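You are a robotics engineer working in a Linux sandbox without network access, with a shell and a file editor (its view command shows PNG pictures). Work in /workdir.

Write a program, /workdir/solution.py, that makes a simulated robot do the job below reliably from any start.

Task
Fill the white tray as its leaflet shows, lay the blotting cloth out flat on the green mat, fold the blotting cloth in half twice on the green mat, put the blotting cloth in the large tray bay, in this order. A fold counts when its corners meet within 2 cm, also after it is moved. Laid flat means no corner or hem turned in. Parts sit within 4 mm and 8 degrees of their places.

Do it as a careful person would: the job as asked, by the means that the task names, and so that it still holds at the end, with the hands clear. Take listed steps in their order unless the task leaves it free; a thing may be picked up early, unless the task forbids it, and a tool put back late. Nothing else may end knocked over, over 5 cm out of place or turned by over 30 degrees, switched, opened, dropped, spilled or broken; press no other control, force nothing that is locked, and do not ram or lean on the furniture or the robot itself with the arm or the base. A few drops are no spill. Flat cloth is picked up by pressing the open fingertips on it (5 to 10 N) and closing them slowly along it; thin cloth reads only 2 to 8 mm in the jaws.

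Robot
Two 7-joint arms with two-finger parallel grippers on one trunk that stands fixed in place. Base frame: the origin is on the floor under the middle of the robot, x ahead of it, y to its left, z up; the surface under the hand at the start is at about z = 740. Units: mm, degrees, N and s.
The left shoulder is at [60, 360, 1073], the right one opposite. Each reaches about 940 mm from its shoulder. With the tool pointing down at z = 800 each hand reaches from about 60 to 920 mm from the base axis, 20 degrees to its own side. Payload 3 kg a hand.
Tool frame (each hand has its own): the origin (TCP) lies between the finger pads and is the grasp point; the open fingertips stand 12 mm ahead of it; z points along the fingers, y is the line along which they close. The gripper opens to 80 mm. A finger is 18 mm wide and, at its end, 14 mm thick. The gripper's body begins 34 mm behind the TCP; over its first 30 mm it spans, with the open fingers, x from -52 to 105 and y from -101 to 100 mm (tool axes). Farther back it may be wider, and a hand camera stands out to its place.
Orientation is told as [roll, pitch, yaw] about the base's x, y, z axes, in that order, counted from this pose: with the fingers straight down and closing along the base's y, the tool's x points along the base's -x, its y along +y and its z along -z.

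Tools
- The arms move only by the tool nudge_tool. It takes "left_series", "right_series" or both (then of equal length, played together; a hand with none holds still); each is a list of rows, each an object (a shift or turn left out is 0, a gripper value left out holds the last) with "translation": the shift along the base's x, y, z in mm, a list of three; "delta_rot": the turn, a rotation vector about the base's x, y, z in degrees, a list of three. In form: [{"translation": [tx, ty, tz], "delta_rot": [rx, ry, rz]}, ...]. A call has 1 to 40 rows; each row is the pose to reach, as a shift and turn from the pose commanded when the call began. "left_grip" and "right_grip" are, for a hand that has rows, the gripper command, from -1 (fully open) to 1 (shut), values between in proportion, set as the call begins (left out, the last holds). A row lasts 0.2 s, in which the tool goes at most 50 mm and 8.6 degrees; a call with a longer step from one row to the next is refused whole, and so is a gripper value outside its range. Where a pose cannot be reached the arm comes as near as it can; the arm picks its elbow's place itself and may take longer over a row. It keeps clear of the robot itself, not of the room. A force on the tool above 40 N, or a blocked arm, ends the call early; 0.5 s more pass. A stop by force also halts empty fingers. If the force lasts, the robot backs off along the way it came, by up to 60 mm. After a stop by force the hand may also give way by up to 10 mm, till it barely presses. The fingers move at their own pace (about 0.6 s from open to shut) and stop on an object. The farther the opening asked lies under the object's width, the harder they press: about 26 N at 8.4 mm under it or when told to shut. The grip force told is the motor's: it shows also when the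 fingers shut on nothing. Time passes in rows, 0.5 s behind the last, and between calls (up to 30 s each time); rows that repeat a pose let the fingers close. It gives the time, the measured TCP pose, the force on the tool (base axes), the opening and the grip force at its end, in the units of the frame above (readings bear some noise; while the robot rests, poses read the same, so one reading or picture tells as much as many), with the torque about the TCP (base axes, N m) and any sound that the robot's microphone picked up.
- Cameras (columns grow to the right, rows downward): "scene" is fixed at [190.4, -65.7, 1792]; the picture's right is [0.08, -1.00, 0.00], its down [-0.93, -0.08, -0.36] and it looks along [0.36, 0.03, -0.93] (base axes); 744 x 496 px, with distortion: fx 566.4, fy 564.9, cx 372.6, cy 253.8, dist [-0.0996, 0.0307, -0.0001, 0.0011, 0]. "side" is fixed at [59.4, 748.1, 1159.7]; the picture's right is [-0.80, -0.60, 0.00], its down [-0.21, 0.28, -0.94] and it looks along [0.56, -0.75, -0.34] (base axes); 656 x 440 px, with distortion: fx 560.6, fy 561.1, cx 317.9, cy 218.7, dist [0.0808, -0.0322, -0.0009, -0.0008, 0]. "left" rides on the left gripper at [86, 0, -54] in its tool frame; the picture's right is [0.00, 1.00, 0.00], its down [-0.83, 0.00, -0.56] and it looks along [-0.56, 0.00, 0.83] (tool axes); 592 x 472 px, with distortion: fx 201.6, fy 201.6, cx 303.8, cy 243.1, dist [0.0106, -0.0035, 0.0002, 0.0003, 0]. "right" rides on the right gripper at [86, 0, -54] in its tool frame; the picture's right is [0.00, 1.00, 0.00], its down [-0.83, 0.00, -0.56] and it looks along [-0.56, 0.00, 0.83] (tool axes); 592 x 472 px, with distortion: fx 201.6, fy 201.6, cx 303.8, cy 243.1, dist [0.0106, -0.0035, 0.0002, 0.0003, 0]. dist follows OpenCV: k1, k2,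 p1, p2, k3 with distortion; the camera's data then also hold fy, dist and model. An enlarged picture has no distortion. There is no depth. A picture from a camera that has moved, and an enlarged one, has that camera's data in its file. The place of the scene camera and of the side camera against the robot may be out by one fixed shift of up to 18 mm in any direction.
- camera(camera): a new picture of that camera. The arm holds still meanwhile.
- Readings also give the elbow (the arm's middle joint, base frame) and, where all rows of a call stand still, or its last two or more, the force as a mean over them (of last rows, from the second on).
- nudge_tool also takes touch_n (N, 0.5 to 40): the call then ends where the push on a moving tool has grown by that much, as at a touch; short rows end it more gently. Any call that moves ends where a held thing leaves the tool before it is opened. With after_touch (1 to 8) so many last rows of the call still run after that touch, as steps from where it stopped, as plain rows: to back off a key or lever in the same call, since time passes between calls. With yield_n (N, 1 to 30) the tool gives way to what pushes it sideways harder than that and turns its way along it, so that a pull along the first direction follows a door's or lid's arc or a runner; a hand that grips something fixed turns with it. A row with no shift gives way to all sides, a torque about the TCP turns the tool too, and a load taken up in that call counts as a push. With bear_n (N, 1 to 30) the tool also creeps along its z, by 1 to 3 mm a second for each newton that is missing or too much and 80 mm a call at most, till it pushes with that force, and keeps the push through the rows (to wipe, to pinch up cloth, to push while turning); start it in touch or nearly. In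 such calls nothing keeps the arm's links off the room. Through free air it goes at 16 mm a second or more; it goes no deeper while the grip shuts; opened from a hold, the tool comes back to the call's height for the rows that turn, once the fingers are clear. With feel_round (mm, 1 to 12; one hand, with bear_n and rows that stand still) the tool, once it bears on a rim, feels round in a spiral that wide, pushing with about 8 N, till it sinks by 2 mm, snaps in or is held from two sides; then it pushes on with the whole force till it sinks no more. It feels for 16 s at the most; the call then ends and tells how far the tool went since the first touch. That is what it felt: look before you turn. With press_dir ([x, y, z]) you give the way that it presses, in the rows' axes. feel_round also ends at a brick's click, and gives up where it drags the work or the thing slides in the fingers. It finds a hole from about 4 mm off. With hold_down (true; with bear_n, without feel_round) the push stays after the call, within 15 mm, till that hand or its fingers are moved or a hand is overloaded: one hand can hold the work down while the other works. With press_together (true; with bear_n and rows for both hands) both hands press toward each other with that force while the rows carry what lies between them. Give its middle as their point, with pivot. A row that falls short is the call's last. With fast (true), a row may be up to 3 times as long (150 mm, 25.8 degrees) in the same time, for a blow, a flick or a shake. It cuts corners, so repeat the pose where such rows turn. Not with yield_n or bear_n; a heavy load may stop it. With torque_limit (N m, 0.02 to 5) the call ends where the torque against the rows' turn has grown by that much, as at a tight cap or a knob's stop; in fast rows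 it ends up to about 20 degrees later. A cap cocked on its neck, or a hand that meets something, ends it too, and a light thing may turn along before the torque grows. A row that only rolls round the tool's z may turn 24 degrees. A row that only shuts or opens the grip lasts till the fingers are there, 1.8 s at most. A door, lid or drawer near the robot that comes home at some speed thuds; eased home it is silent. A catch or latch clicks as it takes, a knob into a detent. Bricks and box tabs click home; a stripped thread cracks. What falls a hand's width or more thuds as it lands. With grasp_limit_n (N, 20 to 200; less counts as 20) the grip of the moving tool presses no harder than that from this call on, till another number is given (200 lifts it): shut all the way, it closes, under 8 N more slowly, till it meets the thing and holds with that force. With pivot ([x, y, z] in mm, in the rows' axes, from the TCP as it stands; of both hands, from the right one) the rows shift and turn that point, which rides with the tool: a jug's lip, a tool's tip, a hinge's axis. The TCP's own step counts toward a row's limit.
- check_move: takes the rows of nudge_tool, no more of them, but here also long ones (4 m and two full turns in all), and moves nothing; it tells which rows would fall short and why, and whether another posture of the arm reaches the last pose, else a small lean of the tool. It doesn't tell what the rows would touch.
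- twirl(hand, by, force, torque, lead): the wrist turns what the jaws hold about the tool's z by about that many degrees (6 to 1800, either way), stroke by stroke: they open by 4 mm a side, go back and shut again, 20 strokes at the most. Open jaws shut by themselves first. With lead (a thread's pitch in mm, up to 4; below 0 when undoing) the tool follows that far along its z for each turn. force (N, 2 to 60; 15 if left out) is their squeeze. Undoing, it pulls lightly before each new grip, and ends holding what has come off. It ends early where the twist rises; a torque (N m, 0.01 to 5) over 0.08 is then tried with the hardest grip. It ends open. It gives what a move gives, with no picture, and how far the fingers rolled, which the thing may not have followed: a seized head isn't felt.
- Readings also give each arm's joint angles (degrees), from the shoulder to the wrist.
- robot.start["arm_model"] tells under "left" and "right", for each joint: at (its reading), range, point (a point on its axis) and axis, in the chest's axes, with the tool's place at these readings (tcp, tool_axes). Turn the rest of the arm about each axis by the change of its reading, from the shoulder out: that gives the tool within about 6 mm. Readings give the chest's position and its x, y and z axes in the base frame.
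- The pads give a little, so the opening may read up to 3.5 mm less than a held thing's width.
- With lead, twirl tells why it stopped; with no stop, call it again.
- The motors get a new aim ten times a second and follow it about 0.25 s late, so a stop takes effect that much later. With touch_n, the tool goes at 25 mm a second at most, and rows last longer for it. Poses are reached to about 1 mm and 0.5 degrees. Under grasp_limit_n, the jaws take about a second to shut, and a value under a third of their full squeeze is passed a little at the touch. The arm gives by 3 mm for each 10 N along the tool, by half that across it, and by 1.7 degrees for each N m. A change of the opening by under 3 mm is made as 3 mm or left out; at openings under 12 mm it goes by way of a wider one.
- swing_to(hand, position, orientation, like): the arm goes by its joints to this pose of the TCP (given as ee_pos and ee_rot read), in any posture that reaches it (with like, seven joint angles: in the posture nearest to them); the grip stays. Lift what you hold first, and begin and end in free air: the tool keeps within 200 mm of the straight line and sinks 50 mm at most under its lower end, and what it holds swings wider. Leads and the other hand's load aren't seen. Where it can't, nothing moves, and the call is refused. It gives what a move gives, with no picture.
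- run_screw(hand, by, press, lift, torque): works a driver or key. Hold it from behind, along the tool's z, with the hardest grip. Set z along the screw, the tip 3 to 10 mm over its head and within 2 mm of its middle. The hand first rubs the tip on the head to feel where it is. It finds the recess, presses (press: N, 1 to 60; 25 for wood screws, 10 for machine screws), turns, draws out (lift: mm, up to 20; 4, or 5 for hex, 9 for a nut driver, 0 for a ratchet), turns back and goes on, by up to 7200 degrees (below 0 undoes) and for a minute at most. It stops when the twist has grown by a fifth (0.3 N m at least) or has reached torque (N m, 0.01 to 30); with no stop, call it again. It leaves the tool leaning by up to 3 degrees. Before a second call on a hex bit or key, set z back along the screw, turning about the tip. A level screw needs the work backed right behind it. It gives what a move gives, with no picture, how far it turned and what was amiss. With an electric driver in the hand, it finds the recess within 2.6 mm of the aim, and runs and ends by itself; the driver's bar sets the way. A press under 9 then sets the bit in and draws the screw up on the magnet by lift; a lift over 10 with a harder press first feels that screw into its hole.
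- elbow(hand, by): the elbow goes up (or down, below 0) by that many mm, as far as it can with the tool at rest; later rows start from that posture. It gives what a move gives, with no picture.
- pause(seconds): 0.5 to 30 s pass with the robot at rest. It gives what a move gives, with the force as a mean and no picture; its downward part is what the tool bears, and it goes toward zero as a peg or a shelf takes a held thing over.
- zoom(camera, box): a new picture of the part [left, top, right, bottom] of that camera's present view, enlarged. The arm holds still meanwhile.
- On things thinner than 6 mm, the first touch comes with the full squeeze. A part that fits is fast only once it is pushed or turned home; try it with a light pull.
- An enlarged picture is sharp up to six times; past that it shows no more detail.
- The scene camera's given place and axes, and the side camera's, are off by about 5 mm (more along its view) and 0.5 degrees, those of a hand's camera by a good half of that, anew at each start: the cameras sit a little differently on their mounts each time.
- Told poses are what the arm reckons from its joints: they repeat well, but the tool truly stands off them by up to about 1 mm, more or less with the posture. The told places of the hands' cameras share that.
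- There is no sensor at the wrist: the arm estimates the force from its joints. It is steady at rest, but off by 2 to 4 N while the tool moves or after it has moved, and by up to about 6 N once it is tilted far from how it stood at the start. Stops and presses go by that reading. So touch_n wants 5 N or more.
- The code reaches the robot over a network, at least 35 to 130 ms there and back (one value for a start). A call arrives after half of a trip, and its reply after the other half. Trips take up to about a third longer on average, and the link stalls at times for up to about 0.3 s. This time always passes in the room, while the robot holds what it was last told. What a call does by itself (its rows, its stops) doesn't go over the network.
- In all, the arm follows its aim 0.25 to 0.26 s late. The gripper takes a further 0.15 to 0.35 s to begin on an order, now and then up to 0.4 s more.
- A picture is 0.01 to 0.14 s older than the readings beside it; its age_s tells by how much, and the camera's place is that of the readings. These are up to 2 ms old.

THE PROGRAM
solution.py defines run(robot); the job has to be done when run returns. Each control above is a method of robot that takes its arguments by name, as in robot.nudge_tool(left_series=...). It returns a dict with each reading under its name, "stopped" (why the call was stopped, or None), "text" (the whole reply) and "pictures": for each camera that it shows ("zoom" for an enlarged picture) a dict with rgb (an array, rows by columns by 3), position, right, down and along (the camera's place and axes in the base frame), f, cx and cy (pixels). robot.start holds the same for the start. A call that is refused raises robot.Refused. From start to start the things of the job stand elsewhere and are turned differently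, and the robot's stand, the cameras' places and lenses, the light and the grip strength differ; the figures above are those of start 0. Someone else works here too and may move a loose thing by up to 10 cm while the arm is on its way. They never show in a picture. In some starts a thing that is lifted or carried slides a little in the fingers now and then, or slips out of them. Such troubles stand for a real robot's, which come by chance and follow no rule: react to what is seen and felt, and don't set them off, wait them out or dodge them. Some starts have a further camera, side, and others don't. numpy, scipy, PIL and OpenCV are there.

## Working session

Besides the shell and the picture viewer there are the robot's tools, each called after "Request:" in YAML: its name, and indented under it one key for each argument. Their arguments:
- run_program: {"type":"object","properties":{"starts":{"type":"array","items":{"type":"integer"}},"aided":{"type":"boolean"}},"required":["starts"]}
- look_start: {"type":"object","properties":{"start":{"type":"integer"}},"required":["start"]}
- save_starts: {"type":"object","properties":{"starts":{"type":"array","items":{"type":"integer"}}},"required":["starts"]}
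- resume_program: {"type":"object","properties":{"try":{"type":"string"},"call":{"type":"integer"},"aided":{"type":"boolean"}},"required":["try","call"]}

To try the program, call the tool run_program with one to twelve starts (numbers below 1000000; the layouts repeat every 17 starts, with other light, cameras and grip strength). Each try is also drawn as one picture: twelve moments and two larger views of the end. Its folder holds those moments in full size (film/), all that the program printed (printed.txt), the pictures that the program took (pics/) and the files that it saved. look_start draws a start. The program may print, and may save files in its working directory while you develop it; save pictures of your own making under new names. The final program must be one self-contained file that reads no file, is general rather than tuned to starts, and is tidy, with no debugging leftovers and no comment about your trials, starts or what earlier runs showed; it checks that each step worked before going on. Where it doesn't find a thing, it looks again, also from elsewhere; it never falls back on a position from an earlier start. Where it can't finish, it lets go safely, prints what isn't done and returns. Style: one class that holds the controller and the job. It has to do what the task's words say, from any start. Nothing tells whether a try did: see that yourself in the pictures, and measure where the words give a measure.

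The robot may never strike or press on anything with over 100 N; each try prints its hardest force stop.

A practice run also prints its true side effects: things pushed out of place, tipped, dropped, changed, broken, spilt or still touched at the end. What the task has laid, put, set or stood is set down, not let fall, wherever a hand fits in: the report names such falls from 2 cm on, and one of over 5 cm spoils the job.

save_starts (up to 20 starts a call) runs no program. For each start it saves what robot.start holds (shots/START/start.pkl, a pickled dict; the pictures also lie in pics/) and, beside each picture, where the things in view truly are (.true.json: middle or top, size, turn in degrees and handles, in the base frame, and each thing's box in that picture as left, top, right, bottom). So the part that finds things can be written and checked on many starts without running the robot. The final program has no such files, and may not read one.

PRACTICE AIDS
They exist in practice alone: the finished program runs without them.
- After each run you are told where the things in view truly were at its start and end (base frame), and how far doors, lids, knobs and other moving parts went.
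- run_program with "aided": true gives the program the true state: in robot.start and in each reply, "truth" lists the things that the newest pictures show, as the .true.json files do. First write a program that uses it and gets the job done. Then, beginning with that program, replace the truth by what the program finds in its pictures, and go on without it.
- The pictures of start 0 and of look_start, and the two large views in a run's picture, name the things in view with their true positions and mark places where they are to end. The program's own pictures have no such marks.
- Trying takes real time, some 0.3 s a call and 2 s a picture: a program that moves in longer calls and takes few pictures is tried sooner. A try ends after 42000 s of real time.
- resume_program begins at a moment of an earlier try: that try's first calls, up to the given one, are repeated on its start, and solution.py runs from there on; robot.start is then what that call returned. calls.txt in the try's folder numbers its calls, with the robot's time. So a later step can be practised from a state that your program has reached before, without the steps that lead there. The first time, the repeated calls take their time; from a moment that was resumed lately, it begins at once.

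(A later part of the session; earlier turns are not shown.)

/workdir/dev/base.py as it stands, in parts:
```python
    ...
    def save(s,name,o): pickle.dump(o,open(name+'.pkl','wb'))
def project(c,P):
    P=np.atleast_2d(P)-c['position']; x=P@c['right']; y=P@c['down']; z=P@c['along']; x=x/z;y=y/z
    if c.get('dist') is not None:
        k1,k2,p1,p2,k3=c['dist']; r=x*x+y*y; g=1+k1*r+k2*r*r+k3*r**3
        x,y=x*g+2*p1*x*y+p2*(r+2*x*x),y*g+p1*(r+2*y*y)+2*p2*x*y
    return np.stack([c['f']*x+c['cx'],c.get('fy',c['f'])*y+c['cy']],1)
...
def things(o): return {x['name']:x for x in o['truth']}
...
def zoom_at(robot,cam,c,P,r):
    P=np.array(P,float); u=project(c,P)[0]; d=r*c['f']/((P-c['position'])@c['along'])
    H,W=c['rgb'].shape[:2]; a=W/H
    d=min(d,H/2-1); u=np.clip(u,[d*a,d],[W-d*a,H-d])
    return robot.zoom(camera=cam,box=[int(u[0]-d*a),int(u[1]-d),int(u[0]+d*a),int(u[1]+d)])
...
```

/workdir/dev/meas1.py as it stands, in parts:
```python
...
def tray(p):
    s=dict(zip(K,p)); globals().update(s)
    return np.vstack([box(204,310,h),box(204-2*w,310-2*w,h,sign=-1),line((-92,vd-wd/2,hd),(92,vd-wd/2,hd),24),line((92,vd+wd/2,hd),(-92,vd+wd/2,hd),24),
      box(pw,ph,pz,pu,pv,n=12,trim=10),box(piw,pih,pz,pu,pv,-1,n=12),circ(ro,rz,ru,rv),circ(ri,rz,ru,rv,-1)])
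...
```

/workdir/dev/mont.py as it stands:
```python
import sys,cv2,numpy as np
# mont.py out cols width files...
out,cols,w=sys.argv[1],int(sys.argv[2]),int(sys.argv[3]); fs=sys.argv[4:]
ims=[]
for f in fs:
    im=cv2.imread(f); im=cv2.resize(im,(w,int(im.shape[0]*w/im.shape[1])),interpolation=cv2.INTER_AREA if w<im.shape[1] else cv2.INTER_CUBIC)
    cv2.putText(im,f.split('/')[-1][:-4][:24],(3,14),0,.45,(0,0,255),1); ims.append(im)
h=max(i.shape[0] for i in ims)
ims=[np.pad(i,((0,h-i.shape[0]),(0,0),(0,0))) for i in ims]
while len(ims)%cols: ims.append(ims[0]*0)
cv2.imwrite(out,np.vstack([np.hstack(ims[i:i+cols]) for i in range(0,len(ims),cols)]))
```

View /tmp/a.png

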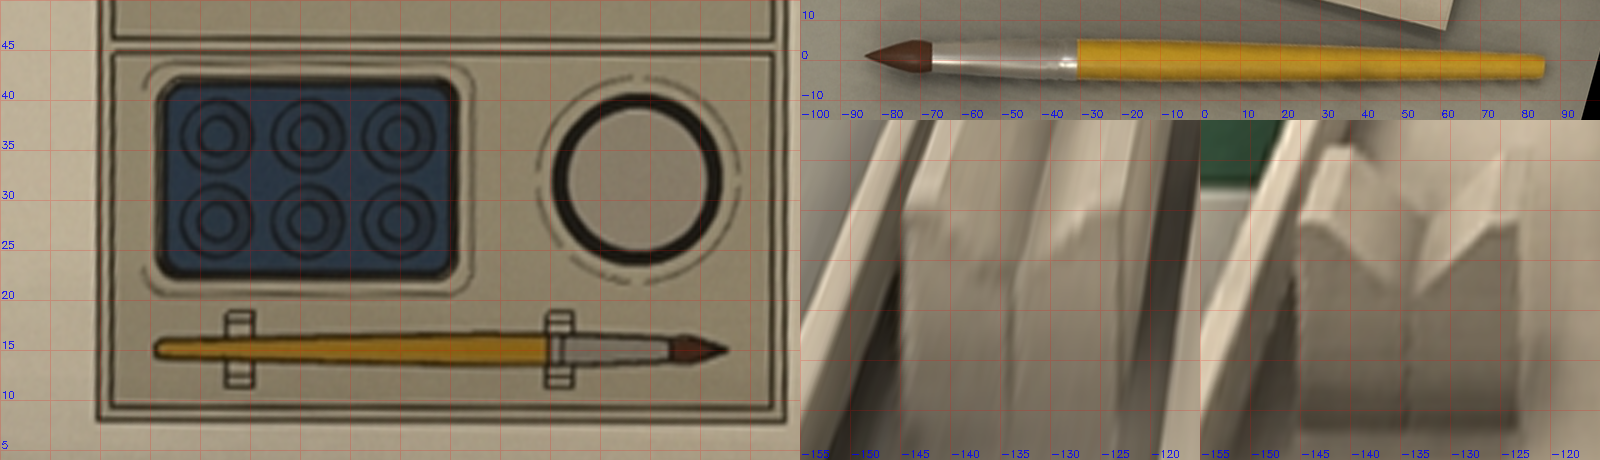

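```bash
cd /workdir
cat > dev/p0_head.py <<'E'
"""Fill the build-up tray, lay the blotting cloth flat, fold it twice and put it in the tray."""
import cv2
import numpy as np
from scipy.ndimage import map_coordinates
from scipy.optimize import least_squares
from scipy.spatial.transform import Rotation

# Units: mm, degrees, N. A pose is a pair (position, rotation matrix) in the base frame.
HANDS = ("left", "right")
UP = np.array([0.0, 0.0, 1.0])
DOWN = np.diag([-1.0, 1.0, -1.0])   # tool axes with the fingers straight down
BENCH = 740.0                       # height of the bench top
TIP = 12.3                          # fingertips ahead of the TCP

# Arm: wrist centre behind and beside the TCP, its reach, and the middle of the hand's roll range.
WRIST_BACK, WRIST_SIDE, WRIST_REACH = 207.0, 88.0, 712.0
ROLL_MIDDLE = {"left": -45.0, "right": 45.0}
ROLL_SPAN = 150.0
PARK = {"left": (290.0, 600.0, 1060.0), "right": (290.0, -660.0, 1060.0)}

# Cloth: side, jaw opening for a pinch, and where the pinch lies from the held edge and the corner.
CLOTH = 260.0
PINCH_OPEN, PINCH_IN, PINCH_ALONG = 26.0, 19.0, 15.0


class Unfinished(Exception):
    """A step could not be done."""


def unit(v):
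    v = np.asarray(v, float)
    return v / np.linalg.norm(v)


def norm(v):
    return float(np.linalg.norm(v))


def turn(vector):
    """Rotation matrix of a rotation vector in degrees."""
    return Rotation.from_rotvec(np.radians(vector)).as_matrix()


def turn_vector(rot):
    return np.degrees(Rotation.from_matrix(rot).as_rotvec())


def wrap(angle, period=360.0):
    return (angle + period / 2) % period - period / 2


def heading(v):
    return float(np.degrees(np.arctan2(v[1], v[0])))


def toward(angle):
    return np.array([np.cos(np.radians(angle)), np.sin(np.radians(angle)), 0.0])


def at_height(point, z):
    return np.array([point[0], point[1], z], float)


def ease(t):
    return t * t * (3 - 2 * t)


def tool_rot(yaw, lean=(0.0, 0.0)):
    """Tool axes for a yaw and a lean (degrees by which the fingers point toward +x and +y)."""
    return turn([lean[1], -lean[0], 0.0]) @ turn(UP * yaw) @ DOWN


def yaw_and_lean(rot):
    """Inverse of tool_rot."""
    z = rot[:, 2]
    side = max(np.hypot(z[0], z[1]), 1e-9)
    lean = z[:2] / side * np.degrees(np.arctan2(side, -z[2]))
    return heading(-(turn([lean[1], -lean[0], 0.0]).T @ rot)[:, 0]), lean

E
cat > dev/p2_motion.py <<'E'

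    # ---------------------------------------------------------------- moving the arms

    def pose(self, hand):
        """The measured pose of a hand."""
        rot = Rotation.from_euler("xyz", self.state[hand + "_ee_rot"], degrees=True).as_matrix()
        return np.array(self.state[hand + "_ee_pos"], float), rot @ DOWN

    def width(self, hand):
        return float(self.state[hand + "_width"])

    def roll(self, hand, point, yaw):
        """How far a yaw lies from the middle of the wrist's range at that point."""
        return wrap(yaw - heading(point - self.shoulder[hand]) - ROLL_MIDDLE[hand])

    def spare_reach(self, hand, pose):
        """How much farther the arm could stretch at that pose."""
        z = pose[1][:, 2]
        arm = pose[0] - WRIST_BACK * z - self.shoulder[hand]
        along = arm @ z
        return WRIST_REACH - np.hypot(along, norm(arm - along * z) - WRIST_SIDE)

    def reaches(self, hand, pose):
        return (self.spare_reach(hand, pose) > 0
                and abs(self.roll(hand, pose[0], yaw_and_lean(pose[1])[0])) < ROLL_SPAN)

    def leaned(self, hand, point, yaw, lean=(0.0, 0.0), spare=4.0):
        """The pose at that point, leaning outward by no more than the arm's reach demands."""
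        out = unit((point - self.shoulder[hand])[:2])
        for extra in np.arange(0.0, 45.0, 0.5):
            pose = point, tool_rot(yaw, np.asarray(lean) + extra * out)
            if self.spare_reach(hand, pose) > spare:
                break
        return pose

    def between(self, hand, a, b, shares):
        """Poses from a to b, the wrist rolling the way that its range allows."""
        (yaw_a, lean_a), (yaw_b, lean_b) = yaw_and_lean(a[1]), yaw_and_lean(b[1])
        swing = heading(b[0] - self.shoulder[hand]) - heading(a[0] - self.shoulder[hand])
        by = self.roll(hand, b[0], yaw_b) - self.roll(hand, a[0], yaw_a) + swing
        if abs(wrap(by)) < 15:
            by = wrap(by)
        return [(a[0] + s * (b[0] - a[0]), tool_rot(yaw_a + s * by, lean_a + s * (lean_b - lean_a)))
                for s in shares]

    def row_count(self, hand, a, b, step):
        probe = [a] + self.between(hand, a, b, np.arange(1, 9) / 8)
        angle = sum(norm(turn_vector(q[1] @ p[1].T)) for p, q in zip(probe, probe[1:]))
        return int(max(1, np.ceil(norm(b[0] - a[0]) / step), np.ceil(angle / 7.8)))

    def route(self, hand, goals, step):
        """Rows that lead from the commanded pose through the goals."""
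        path = [self.aim[hand]]
        for goal in goals:
            count = self.row_count(hand, path[-1], goal, step)
            path += self.between(hand, path[-1], goal, np.arange(1, count + 1) / count)
        return path[1:]

    def rows(self, hand, path):
        point, rot = self.aim[hand]
        return [{"translation": (p - point).tolist(), "delta_rot": turn_vector(r @ rot.T).tolist()}
                for p, r in path]

    def play(self, paths, opening=None, **options):
        """Run the hands through their paths together. Returns False if the call was stopped."""
        count = max(len(path) for path in paths.values())
        paths = {h: [self.aim[h]] + path + path[-1:] * (count - len(path)) for h, path in paths.items()}
        fine = {h: [] for h in paths}
        for i in range(count):
            pieces = max(self.row_count(h, p[i], p[i + 1], 49.0) for h, p in paths.items())
            for h, p in paths.items():
                fine[h] += self.between(h, p[i], p[i + 1], np.arange(1, pieces + 1) / pieces)
        if opening is not None:
            options.update({h + "_grip": float(np.clip(1 - opening / 40, -1, 1)) for h in paths})
        total = len(next(iter(fine.values())))
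        size = int(np.ceil(total / np.ceil(total / 40)))
        for first in range(0, total, size):
            part = {h: path[first:first + size] for h, path in fine.items()}
            series = {h + "_series": self.rows(h, path) for h, path in part.items()}
            self.state = self.robot.nudge_tool(**series, **options)
            stopped = self.state["stopped"] is not None
            for h, path in part.items():
                lost = norm(self.pose(h)[0] - path[-1][0]) > 8
                self.aim[h] = self.pose(h) if stopped or lost else path[-1]
            if stopped:
                return False
        return True

    def move(self, goals, step=45.0, **options):
        """Move hands straight to a pose, or through a list of poses."""
        paths = {h: self.route(h, g if isinstance(g, list) else [g], step) for h, g in goals.items()}
        return self.play(paths, **options)

    def shift(self, hands, by, step=45.0, **options):
        return self.move({h: (self.aim[h][0] + by, self.aim[h][1]) for h in hands}, step, **options)

    def grip(self, hands, opening, rows=1):
        """Open the jaws to a width, or shut them (0), standing still."""
        self.play({h: [self.aim[h]] * rows for h in hands}, opening, grasp_limit_n=40)

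    def travel(self, goals, height=BENCH + 170, **options):
        """Go up, across and down to the goals."""
        routes = {}
        for hand, goal in goals.items():
            point, rot = self.aim[hand]
            routes[hand] = [goal]
            if goal[0][2] < height:
                routes[hand].insert(0, (self.above(goal[0], height), goal[1]))
            if point[2] < height:
                routes[hand].insert(0, (self.above(point, height), rot))
        return self.move(routes, 48.0, **options)

    @staticmethod
    def above(point, height):
        return at_height(point, height)

    def park(self, hands=HANDS):
        """Take hands out of the scene camera's view of the bench."""
        goals = {}
        for hand in hands:
            point = np.array(PARK[hand])
            if norm(self.aim[hand][0] - point) > 20:
                yaw = heading(point - self.shoulder[hand]) + ROLL_MIDDLE[hand]
                now = self.roll(hand, self.aim[hand][0], yaw_and_lean(self.aim[hand][1])[0])
                goals[hand] = point, tool_rot(yaw + np.clip(now, -70, 70))
        if goals:
            self.travel(goals)
E
cat > dev/t_cloth1.py <<'E'

class Job0:
    def __init__(self, robot):
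        self.robot, self.state = robot, robot.start
        self.aim = {h: self.pose(h) for h in HANDS}
        chest = np.array(robot.start["chest position"])
        self.shoulder = {h: chest + robot.start["arm_model"][h]["point"][0] for h in HANDS} if "arm_model" in robot.start else {"left":np.array([60,360,1073.]),"right":np.array([60,-360,1073.])}
#MOTION
    def log(self,tag):
        s=self.state
        print(tag,s['time_s'],*[f"{h[0]}:{np.round(self.pose(h)[0]-self.aim[h][0],1).tolist()} w{self.width(h)} F{np.round(s[h+'_wrist_force']).astype(int).tolist()}" for h in HANDS],s['stopped'] or '')
    def snap(self,tag,p,r=230,cams=('side',)):
        for cam in cams:
            o=zoom_at(self.robot,cam,self.robot.start['pictures'][cam],p,r)
        t=things(o).get('blotting cloth')
        print('  ',tag,t and (np.array(t['own_corners']).astype(int).tolist(),t['top_z'],t['lies_open']))
        return t and np.array(t['own_corners'])
    def pinch(self,poses,layers,w=PINCH_OPEN):
        z=BENCH+TIP+layers*1.0
        self.travel({h:(at_height(p,z+8),r) for h,(p,r) in poses.items()},opening=w); self.log('over')
        self.move({h:(at_height(p,z-2.3),r) for h,(p,r) in poses.items()},step=4)
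        self.move({h:(at_height(p,self.pose(h)[0][2]-2.6),r) for h,(p,r) in poses.items()},step=4); self.log('pressed')
        self.grip(list(poses),0); self.log('shut')
    def run(self):
        T=things(self.robot.start); C=np.array(T['blotting cloth']['own_corners'])
        m=np.array(T['green mat']['top']); tr=T['build-up tray']
        ymin=min((np.array(tr['centre'])+a*102*toward(tr['yaw'])+b*155*toward(tr['yaw']+90))[1] for a in(-1,1) for b in(-1,1))
        yl=min(ymin-10,m[1]+190); xn=m[0]-195+12
        t=unit(at_height(C[2]-C[1],0)); n=np.cross(UP,t); y0=heading(t)
        A=C[1]+PINCH_IN*n+PINCH_ALONG*t; Bp=C[2]+PINCH_IN*n-PINCH_ALONG*t; span=norm(A-Bp)
        self.pinch({'right':(A,tool_rot(y0)),'left':(Bp,tool_rot(y0-180))},1)
        self.snap('pinched',(A+Bp)/2)
        def pair(mid,ang,lean=0):
            d=toward(ang); l=lean*toward(ang-90)[:2]
            return {'right':self.leaned('right',mid-d*span/2,ang,l),'left':self.leaned('left',mid+d*span/2,ang-180,l)}
        def play(seq,**k):
            self.play({h:[s[h] for s in seq] for h in HANDS},**k)
        A=self.aim['right'][0]; H=1055; seq=[]
        for s in ease(np.arange(1,19)/18):
            ang=y0+(90-y0)*ease(np.clip(s*1.25-.15,0,1)); a=A+s*(np.array([A[0]+60,A[1],H])-A)
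            seq.append(pair(a+toward(ang)*span/2,ang))
        play(seq); self.log('lifted'); mid=a+toward(90)*span/2
        self.snap('lifted',mid-UP*120,260)
        hang=CLOTH-PINCH_IN-PINCH_OPEN/2; drag=15
        goal=np.array([xn+CLOTH+drag,yl-CLOTH/2,H]); seq=[]
        for s in ease(np.arange(1,26)/25):
            p=mid+(goal-mid)*[s**2,s,s]; seq.append(pair(p,90,35*s))
        play(seq); self.log('carried'); self.snap('carried',goal-UP*150,260)
        z0=BENCH+TIP+hang+8; z1=BENCH+TIP+6; x1=xn+(CLOTH-hang)-4; seq=[]
        for s in (.3,.7,1): seq.append(pair(goal+(z0-H)*s*UP,90,35))
        for s in np.arange(1,21)/20:
            seq.append(pair(np.array([goal[0]+s*(x1+drag-goal[0]),goal[1],z0+s*(z1+8-z0)]),90,35*(1-s)))
        for s in (.4,.8,1): seq.append(pair(np.array([x1+drag*(1-s),goal[1],z1+8*(1-s)]),90))
        play(seq); self.log('laid'); ctr=np.array([xn+130,goal[1],760]); self.snap('laid',ctr)
        self.grip(HANDS,30); self.shift(HANDS,UP*40,15); self.park()
        C=self.snap('flat',ctr,cams=('side','scene')); print('wanted',xn,yl)
        # first fold
        near=C[np.argsort(C[:,0])[:2]]; far=C[np.argsort(C[:,0])[2:]]
        near=near[np.argsort(near[:,1])]; far=far[np.argsort(far[:,1])]
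        t=unit(at_height(near[1]-near[0],0)); n=np.cross(t,UP); ang=heading(t)
        A=near[0]+PINCH_IN*n+PINCH_ALONG*t; Bp=near[1]+PINCH_IN*n-PINCH_ALONG*t; span=norm(A-Bp)
        self.pinch({'right':(A,tool_rot(ang)),'left':(Bp,tool_rot(ang-180))},1)
        mid=at_height((A+Bp)/2,z1); back=0
        while self.spare_reach('left',(at_height(far[1]-n*(28+back)-t*15,z1),tool_rot(0)))<-8 and back<120: back+=5
        print('back',back)
        seq=[pair(mid+UP*(4+back*.3*s)-n*back*s,ang) for s in ease(np.arange(1,7)/6)]
        play(seq); C=self.snap('drawn',ctr)
        far=C[np.argsort(C[:,0])[2:]]; far=far[np.argsort(far[:,1])]
        t=unit(at_height(far[1]-far[0],0)); n=np.cross(t,UP); ang2=heading(t)
        end=at_height(far.mean(0)-n*(CLOTH-hang-4),z1+2); a=(self.aim['left'][0]+self.aim['right'][0])/2; seq=[]
        for s in ease(np.arange(1,21)/20):
            seq.append(pair(a+s*(end-a)+UP*75*np.sin(np.pi*s)**.8,ang+(ang2-ang)*s))
        play(seq); self.log('over'); self.snap('folded held',ctr)
        self.grip(HANDS,30); self.shift(HANDS,UP*40,15); self.park()
        C=self.snap('fold1',ctr,cams=('side','scene'))
        # second fold, right edge to left edge
        R=C[np.argsort(C[:,1])[:2]].mean(0); L=C[np.argsort(C[:,1])[2:]].mean(0); t=unit(at_height(L-R,0)); n=np.cross(t,UP)
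        yaw=heading(t)-90
        A=R-n*62+t*PINCH_IN
        self.pinch({'right':(A,tool_rot(yaw))},2)
        a=self.aim['right'][0]+UP*5; end=at_height(L-n*62-t*(CLOTH-hang-4),z1+5)
        self.play({'right':[(a+s*(end-a)+UP*75*np.sin(np.pi*s)**.8,tool_rot(yaw)) for s in ease(np.arange(1,21)/20)]}); self.log('over')
        self.snap('folded held',ctr)
        self.grip(['right'],30); self.shift(['right'],UP*40,15); self.park()
        C=self.snap('fold2',ctr,cams=('side','scene'))
        # packet
        A=C.mean(0)-n*55-t*(PINCH_IN+4)
        self.pinch({'right':(A,tool_rot(yaw))},4,32)
        self.shift(['right'],UP*170-t*60,15); self.log('up'); self.snap('up',ctr+UP*60)
        a=self.aim['right'][0]; self.move({'right':[(at_height(a,BENCH+TIP+105),tool_rot(yaw)),(at_height(a+t*90,z1+4),tool_rot(yaw))]},12)
        self.grip(['right'],36); self.shift(['right'],UP*40,15); self.park()
        C=self.snap('moved',ctr,cams=('side','scene'))
def run(robot): Job0(robot).run()
E
cat > dev/b0.sh <<'E'
#!/bin/bash
python3 - "$1" <<'P'
import sys
b=open('dev/base.py').read(); b=b[b.index('def project'):]
t=open(sys.argv[1]).read().replace('#MOTION',open('dev/p2_motion.py').read())
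open('solution.py','w').write(open('dev/p0_head.py').read()+b+t)
P
python3 -m py_compile solution.py
E
chmod +x dev/b0.sh; dev/b0.sh dev/t_cloth1.py
```

```text
(no output)
```

Request:
run_program:
  starts: [6,15]
  aided: true

```text
start 6: the program ran to its end; ended at 104 s after 52 calls; force stops 3, the hardest at 49 N; side effects: none; picture: runs/008_start6/film.png
truly, at the start (base frame, mm): build-up tray middle [590.0, 57.0, 752.0], turned -89.0 degrees; welled mixing plate middle [766.0, 308.0, 747.0], turned 26.0 degrees; rinsing cup middle [797.0, 404.0, 765.0], turned 142.0 degrees; build-up brush middle [841.0, 77.0, 744.0], turned 104.0 degrees; blotting cloth middle [576.0, 355.0, 743.0], its own corners [[433.0, 399.0, 741.0], [448.0, 271.0, 741.0], [704.0, 251.0, 741.0], [657.0, 282.0, 752.0]], 60% lying open; green mat top [605.0, -205.0, 740.0], turned -90.0 degrees; large tray bay top [644.0, 58.0, 744.0], turned -89.0 degrees; incisor section middle [851.0, -136.0, 763.0], turned -90.0 degrees; molar die middle [850.0, -178.0, 760.0], turned -90.0 degrees; premolar die middle [850.0, -94.0, 760.0], turned -90.0 degrees; premolar section middle [850.0, -52.0, 762.0], turned -90.0 degrees; single molar section middle [895.0, -136.0, 762.0], turned -90.0 degrees; canine section middle [895.0, -178.0, 763.0], turned -90.0 degrees; canine die middle [895.0, -94.0, 760.0], turned -90.0 degrees; die rack middle [895.0, -115.0, 753.0], turned -90.0 degrees; double molar section middle [895.0, -52.0, 762.0], turned -90.0 degrees
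truly, at the end (base frame, mm): build-up tray middle [590.0, 57.0, 752.0], turned -89.0 degrees; welled mixing plate middle [766.0, 308.0, 747.0], turned 26.0 degrees; rinsing cup middle [797.0, 404.0, 765.0], turned 142.0 degrees; build-up brush middle [841.0, 77.0, 744.0], turned 104.0 degrees; blotting cloth middle [572.0, 339.0, 742.0], its own corners [[421.0, 369.0, 741.0], [444.0, 245.0, 741.0], [718.0, 247.0, 741.0], [664.0, 275.0, 743.0]], 64% lying open; green mat top [605.0, -205.0, 740.0], turned -90.0 degrees; large tray bay top [644.0, 58.0, 744.0], turned -89.0 degrees
 F[-1, -1, 0] r:[0.0, 0.0, 0.0] w0.0 F[0, -1, 1] 
   lifted ([[433, 399, 741], [448, 271, 741], [704, 251, 741], [657, 282, 752]], 758.0, 0.6)
carried 22.8 l:[0.0, 0.0, 0.0] w0.0 F[-1, 1, 1] r:[-1.6, 2.6, 0.2] w0.0 F[0, -2, 1] 
   carried ([[433, 399, 741], [448, 271, 741], [704, 251, 741], [657, 282, 752]], 758.0, 0.6)
laid 23.8 l:[0.0, 0.0, 0.0] w0.0 F[0, 0, 0] r:[0.0, 0.0, 0.0] w0.0 F[1, -1, 3] 
   laid ([[433, 399, 741], [448, 271, 741], [704, 251, 741], [657, 282, 752]], 758.0, 0.6)
   flat ([[433, 399, 741], [448, 271, 741], [704, 251, 741], [657, 282, 752]], 758.0, 0.6)
wanted 422.0 -57.68958790373085
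over 36.0 l:[-0.4, 0.5, -0.3] w26.0 F[-1, 0, 1] r:[0.0, 0.0, 0.0] w26.0 F[-1, -1, 1] 
pressed 40.3 l:[0.6, 0.2, 2.6] w26.0 F[-4, -1, 10] r:[-0.1, 0.4, 0.6] w26.0 F[0, 0, 2] 
shut 41.6 l:[1.1, -0.3, 2.7] w0.0 F[0, -2, 9] r:[-0.1, 0.3, 0.6] w0.0 F[0, 0, 1] 
back 0
   drawn ([[423, 400, 741], [442, 270, 741], [704, 251, 741], [655, 282, 751]], 757.0, 0.61)
over 48.2 l:[0.0, 0.0, 0.0] w0.0 F[1, -2, 0] r:[0.0, 0.0, 0.0] w0.0 F[-1, -3, 0] stopped in row 20 (right hand): the force on the tool passed its limit at 49 N (the readings are from after the stop) (hand on the other arm); the commanded pose is now the measured one
   folded held ([[423, 399, 741], [442, 271, 741], [704, 251, 741], [655, 282, 751]], 757.0, 0.61)
   fold1 ([[425, 398, 741], [436, 271, 741], [711, 245, 741], [659, 277, 743]], 755.0, 0.63)
over 62.1 l:[-1.6, -1.1, -0.4] w29.9 F[-1, -2, 0] r:[1.2, 0.2, 2.1] w26.0 F[-1, -1, 1] 
pressed 64.2 l:[-1.6, -1.1, -0.5] w29.9 F[-1, -3, 0] r:[1.3, -0.1, 2.6] w26.2 F[0, 0, 5] 
shut 65.6 l:[-1.6, -1.0, -0.5] w29.9 F[-1, -3, 0] r:[1.2, 0.1, 2.4] w0.0 F[0, -1, 5] 
over 70.3 l:[-1.6, -1.0, -0.5] w29.9 F[-1, -3, 1] r:[1.2, -0.6, 1.6] w0.0 F[0, 0, 1] 
   folded held ([[422, 379, 741], [441, 254, 741], [714, 246, 741], [662, 276, 743]], 755.0, 0.64)
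   fold2 ([[422, 379, 741], [441, 254, 741], [714, 246, 741], [662, 276, 743]], 755.0, 0.64)
over 84.2 l:[-1.5, -1.3, -0.5] w29.9 F[0, -2, 1] r:[1.0, 0.1, 2.1] w33.0 F[-1, 0, 0] 
pressed 86.3 l:[-1.4, -1.2, -0.5] w29.9 F[0, -2, 1] r:[1.3, -0.3, 1.7] w33.0 F[-1, 0, 1] 
shut 87.6 l:[-1.5, -1.2, -0.5] w29.9 F[0, -2, 1] r:[1.3, -0.4, 1.7] w0.0 F[0, 0, 2] 
up 90.8 l:[-1.4, -1.2, -0.5] w29.9 F[0, -2, 1] r:[0.8, -0.7, 2.0] w0.0 F[0, 0, 0] 
   up ([[421, 369, 741], [444, 245, 741], [718, 247, 741], [664, 275, 743]], 755.0, 0.64)
   moved ([[421, 369, 741], [444, 245, 741], [718, 247, 741], [664, 275, 743]], 755.0, 0.64)

start 15: the program ran to its end; ended at 107 s after 52 calls; force stops 0; side effects: none; picture: runs/008_start15/film.png
truly, at the start (base frame, mm): build-up tray middle [574.0, -115.0, 752.0], turned 2.0 degrees; welled mixing plate middle [762.0, 104.0, 753.0], turned 171.0 degrees; rinsing cup middle [727.0, 219.0, 765.0], turned -79.0 degrees; build-up brush middle [784.0, 53.0, 745.0], turned 76.0 degrees; blotting cloth middle [504.0, 161.0, 743.0], its own corners [[359.0, 203.0, 741.0], [377.0, 74.0, 741.0], [633.0, 59.0, 741.0], [585.0, 90.0, 753.0]], 60% lying open; green mat top [555.0, -405.0, 740.0], turned -90.0 degrees; large tray bay top [572.0, -61.0, 744.0], turned 2.0 degrees; premolar die middle [800.0, -294.0, 760.0], turned -90.0 degrees; incisor section middle [801.0, -336.0, 763.0], turned -90.0 degrees; premolar section middle [800.0, -252.0, 762.0], turned -90.0 degrees; molar die middle [800.0, -378.0, 760.0], turned -90.0 degrees; single molar section middle [845.0, -336.0, 762.0], turned -90.0 degrees; canine die middle [845.0, -294.0, 760.0], turned -90.0 degrees; double molar section middle [845.0, -252.0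, 762.0], turned -90.0 degrees; canine section middle [845.0, -378.0, 763.0], turned -90.0 degrees; wooden brush rest middle [739.0, -85.0, 752.0], turned -95.0 degrees
truly, at the end (base frame, mm): build-up tray middle [581.0, -102.0, 752.0], turned 1.0 degrees; welled mixing plate middle [762.0, 104.0, 753.0], turned 171.0 degrees; rinsing cup middle [727.0, 219.0, 765.0], turned -79.0 degrees; build-up brush middle [784.0, 53.0, 745.0], turned 76.0 degrees; blotting cloth middle [438.0, -422.0, 749.0], its own corners [[514.0, -557.0, 741.0], [390.0, -453.0, 750.0], [454.0, -459.0, 752.0], [483.0, -296.0, 741.0]], 40% lying open; green mat top [555.0, -405.0, 740.0], turned -90.0 degrees; large tray bay top [581.0, -48.0, 744.0], turned 1.0 degrees
] w1.4 F[2, -2, 6] 
   pinched ([[355, 191, 741], [377, 82, 740], [635, 75, 740], [583, 84, 754]], 755.0, 0.58)
lifted 16.1 l:[0.1, 0.1, 0.2] w1.6 F[1, 0, -1] r:[0.5, -0.3, 0.1] w1.4 F[0, 0, -3] 
   lifted ([[467, 57, 812], [465, 76, 1038], [458, 346, 1046], [459, 318, 792]], 1052.0, 0.16)
carried 22.0 l:[0.0, 0.4, -0.1] w1.6 F[1, -3, 0] r:[0.0, -0.2, -0.6] w1.4 F[2, -2, 3] 
   carried ([[653, -559, 809], [667, -543, 1046], [662, -276, 1052], [659, -296, 797]], 1053.0, 0.16)
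laid 27.9 l:[-0.4, -0.4, 0.5] w1.6 F[1, -2, 0] r:[0.1, -0.1, 0.4] w1.4 F[3, -1, 1] 
   laid ([[616, -573, 741], [412, -543, 742], [408, -275, 747], [648, -307, 744]], 756.0, 0.85)
   flat ([[616, -573, 741], [423, -545, 742], [412, -277, 755], [648, -308, 744]], 755.0, 0.84)
wanted 372.0 -283.4653268516149
over 41.2 l:[-0.6, -0.1, 0.4] w25.8 F[0, 0, 1] r:[0.0, 0.4, 0.3] w26.2 F[1, 0, 1] 
pressed 43.7 l:[0.5, -0.4, 2.6] w25.8 F[0, 0, 5] r:[1.0, -0.1, 2.6] w25.3 F[4, 0, 8] 
shut 49.2 l:[0.2, -0.5, 2.6] w3.2 F[-1, 0, 7] r:[-0.1, -0.3, 2.5] w0.0 F[2, -2, 8] 
back 120
   drawn ([[576, -517, 741], [392, -532, 742], [314, -285, 768], [555, -271, 747]], 794.0, 0.8)
over 55.7 l:[-0.3, -0.7, 5.8] w1.6 F[-3, 1, 13] r:[-0.2, 0.0, -0.4] w0.0 F[1, -2, 2] 
   folded held ([[570, -520, 741], [389, -481, 742], [516, -274, 741], [556, -273, 741]], 770.0, 0.53)
   fold1 ([[570, -520, 741], [389, -482, 742], [516, -274, 741], [556, -273, 741]], 769.0, 0.53)
over 68.4 l:[0.4, 0.4, 0.8] w29.4 F[0, -1, -2] r:[-0.0, 1.2, -0.3] w26.0 F[4, -1, 0] 
pressed 70.3 l:[0.5, 0.2, 0.8] w29.4 F[0, -1, -1] r:[0.3, 0.2, 2.6] w26.0 F[3, -2, 7] 
shut 75.9 l:[0.4, 0.3, 0.8] w29.4 F[0, -1, 0] r:[0.3, 0.4, 2.3] w0.0 F[-1, 3, 25] 
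over 80.5 l:[0.5, 0.2, 0.8] w29.4 F[0, -1, 0] r:[0.6, 0.2, -0.1] w0.0 F[0, -5, 2] 
   folded held ([[570, -527, 741], [383, -496, 741], [517, -275, 742], [556, -273, 741]], 766.0, 0.56)
   fold2 ([[570, -527, 741], [383, -496, 741], [509, -275, 742], [548, -263, 741]], 767.0, 0.56)
over 90.4 l:[0.8, 0.1, 0.5] w29.4 F[0, 0, 0] r:[0.3, -0.3, 0.4] w32.0 F[0, -2, -1] 
pressed 92.3 l:[0.6, 0.3, 0.5] w29.4 F[0, -1, 0] r:[0.6, -0.3, 2.2] w32.0 F[-2, -1, 13] 
shut 94.2 l:[0.7, 0.3, 0.5] w29.4 F[0, -1, -1] r:[0.7, -0.1, 2.4] w2.1 F[2, 0, 4] 
up 97.4 l:[0.8, 0.1, 0.5] w29.4 F[1, -1, -1] r:[-0.0, 0.2, 0.0] w2.1 F[1, -2, -2] 
   up ([[516, -556, 741], [393, -487, 822], [466, -475, 776], [485, -298, 741]], 921.0, 0.36)
   moved ([[514, -557, 741], [390, -453, 750], [454, -459, 752], [483, -296, 741]], 779.0, 0.4)
```

```bash
cd /workdir
head -6 runs/008_start6/printed.txt | cut -c1-420; echo; head -3 runs/008_start15/printed.txt | cut -c1-300; P=runs/008_start15/pics; python3 dev/mont.py /tmp/a.png 3 500 $(ls $P/*_zoom.png | head -6)
```

```text
over 3.5 l:[0.0, 0.0, 0.0] w26.4 F[-4, 3, 3] r:[0.0, 0.0, 0.0] w26.0 F[3, -5, -1] 
pressed 12.5 l:[0.0, 0.0, 0.0] w26.4 F[-1, -1, 0] r:[0.0, 0.0, 0.0] w26.0 F[0, -2, 1] 
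shut 13.8 l:[0.0, 0.0, 0.0] w0.0 F[-2, -1, 0] r:[0.1, -0.1, -0.1] w0.0 F[0, -1, 1] 
   pinched ([[433, 399, 741], [448, 271, 741], [704, 251, 741], [657, 282, 752]], 758.0, 0.6)
lifted 14.8 l:[0.0, 0.0, 0.0] w0.0 F[-1, -1, 0] r:[0.0, 0.0, 0.0] w0.0 F[0, -1, 1] 
   lifted ([[433, 399, 741], [448, 271, 741], [704, 251, 741], [657, 282, 752]], 758.0, 0.6)

over 6.5 l:[-0.0, -0.4, 0.1] w26.5 F[0, -2, 1] r:[0.3, 0.2, 0.0] w26.5 F[2, -1, 1] 
pressed 8.4 l:[0.2, -0.3, 2.6] w26.5 F[0, -1, 6] r:[0.9, 0.3, 2.5] w26.5 F[3, -2, 6] 
shut 10.4 l:[0.4, -0.5, 2.7] w8.3 F[0, -1, 7] r:[0.9, 0.2, 2.5] w1.4 F[2, -2, 6] 
```

View /tmp/a.png

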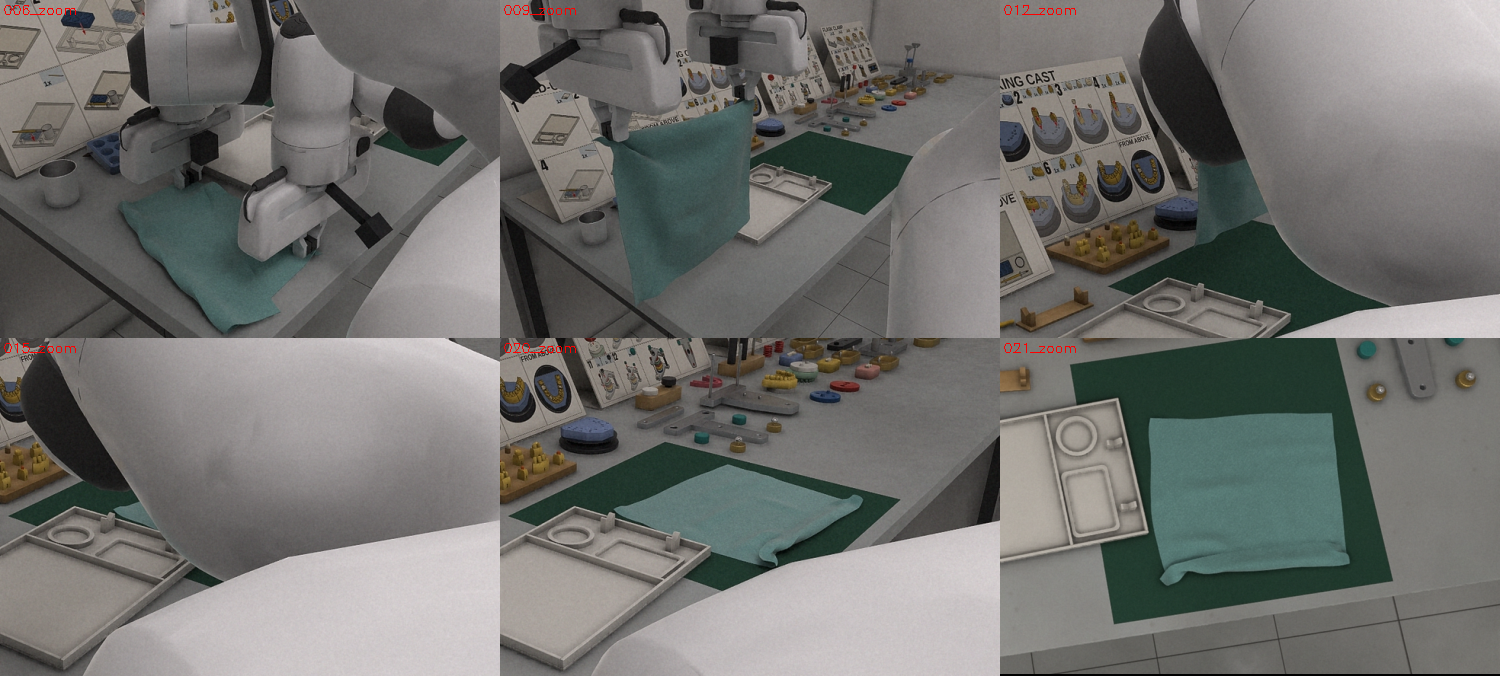

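```bash
cd /workdir
sed -i 's/^CLOTH = 260.0/CLOTH = 270.0/' dev/p0_head.py
python3 - <<'E'
s=open('/workdir/dev/t_cloth1.py').read()
head=s[:s.index('    def pinch(self')]
open('/workdir/dev/t_head.py','w').write(head)
open('/workdir/dev/t_cloth2.py','w').write(head+'''
    def pinch(self,poses,layers,w):
        z=BENCH+TIP+layers*1.0
        for h,(p,r) in poses.items():
            self.travel({h:(at_height(p,z+8),r)},opening=w)
            if norm(self.pose(h)[0]-at_height(p,z+8))>3: print('SHORT',h,self.pose(h)[0],p,self.state['text'][-200:]); raise Unfinished
        self.move({h:(at_height(p,z-2.3),r) for h,(p,r) in poses.items()},step=4)
        self.move({h:(at_height(p,self.pose(h)[0][2]-3),r) for h,(p,r) in poses.items()},step=4)
        self.grip(list(poses),0); self.grip(list(poses),0,2); self.log('shut')
    def release(self,hands,out,mode):
        if mode=='plain':
            self.play({h:[(self.aim[h][0]+out*d,self.aim[h][1]) for d in (0,3,7,8)] for h in hands},16)
            self.move({h:(self.aim[h][0]+out*10+UP*40,self.aim[h][1]) for h in hands},12)
        else:
            self.play({h:[(self.aim[h][0]+out*d,self.aim[h][1]) for d in (0,3,7,8)] for h in hands},16)
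            self.move({h:[(self.aim[h][0]+out*45-UP*2,self.aim[h][1]),(self.aim[h][0]+out*50+UP*40,self.aim[h][1])] for h in hands},8)
    def run(self):
        T=things(self.robot.start); C=np.array(T['blotting cloth']['own_corners'])
        m=np.array(T['green mat']['top']); tr=T['build-up tray']
        e,w0,mode,zr={57:(14,16,'plain',4),12:(18,20,'plain',4),-44:(14,16,'sweep',4),-18:(22,24,'sweep',4),42:(10,14,'plain',4),23:(18,20,'plain',14)}[int(tr['centre'][1])]
        print('variant',e,w0,mode,zr); a_in=e-w0/2; b_in=13
        ymin=min((np.array(tr['centre'])+a*102*toward(tr['yaw'])+b*155*toward(tr['yaw']+90))[1] for a in(-1,1) for b in(-1,1))
        yl=min(ymin-25,m[1]+190); xn=m[0]-195+20
        t=unit(at_height(C[2]-C[1],0)); n=np.cross(UP,t); y0=heading(t)
        A=C[1]+a_in*n+b_in*t; Bp=C[2]+a_in*n-b_in*t; span=norm(A-Bp)
        self.travel({'left':(at_height(Bp,900),tool_rot(y0-180))})
        for lean in (0,10,20):
            g=(at_height(A,760),tool_rot(y0,lean*t[:2]))
            r=self.robot.check_move(right_series=self.rows('right',[(at_height(A,900),g[1]),g]),left_series=self.rows('left',[(at_height(Bp,760),tool_rot(y0-180))]*2))['text']
            print(lean,r[:160])
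            if 'short' not in r: break
        self.pinch({'left':(Bp,tool_rot(y0-180)),'right':(A,g[1])},1,w0)
        for h in HANDS: self.robot.zoom(camera=h,box=[234,260,374,372])
        def pair(mid,ang,lean=0,rl=0):
            d=toward(ang); l=lean*toward(ang-90)[:2]
            return {'right':self.leaned('right',mid-d*span/2,ang,l+rl*d[:2]),'left':self.leaned('left',mid+d*span/2,ang-180,l)}
        def play(seq,**k):
            if not self.play({h:[s[h] for s in seq] for h in HANDS},**k): self.log('STOP'); raise Unfinished
        A=self.aim['right'][0]; H=1065; seq=[]; s0=span
        for s in ease(np.arange(1,19)/18):
            span=s0+(CLOTH-2*b_in-4-s0)*s
            ang=y0+(90-y0)*ease(np.clip(s*1.25-.15,0,1)); a=A+s*(np.array([A[0]+60,A[1],H])-A)
            seq.append(pair(a+toward(ang)*span/2,ang,0,lean*(1-s)))
        play(seq); self.log('lifted'); mid=a+toward(90)*span/2
        self.snap('lifted',mid-UP*120,260)
        hang=CLOTH-e; drag=15
        goal=np.array([xn+CLOTH+drag,yl-CLOTH/2,H]); seq=[]
        for s in ease(np.arange(1,22)/21):
            p=mid+(goal-mid)*[s**2,s,s]; seq.append(pair(p,90,35*s))
        z0=BENCH+TIP+hang+8; z1=BENCH+TIP+zr; x1=xn+e-zr
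        for s in (0,.3,.7,1): seq.append(pair(goal+(z0-H)*s*UP,90,35))
        play(seq); seq=[]
        for s in np.arange(1,21)/20:
            seq.append(pair(np.array([goal[0]+s*(x1+drag-goal[0]),goal[1],z0+s*(z1+8-z0)]),90,35*(1-s)))
        for s in (.4,.8,1): seq.append(pair(np.array([x1+drag*(1-s),goal[1],z1+8*(1-s)]),90))
        play(seq); self.log('laid'); ctr=np.array([xn+130,goal[1],760])
        for h in HANDS: self.robot.zoom(camera=h,box=[204,230,404,390])
        self.release(HANDS,np.array([-1.,0,0]),mode); self.park()
        C=self.snap('flat',ctr,190,cams=('scene',)); print('wanted',xn,yl)
def run(robot):
    try: Job0(robot).run()
    except Unfinished: pass
''')
E
dev/b0.sh dev/t_cloth2.py
```

```text
(no output)
```

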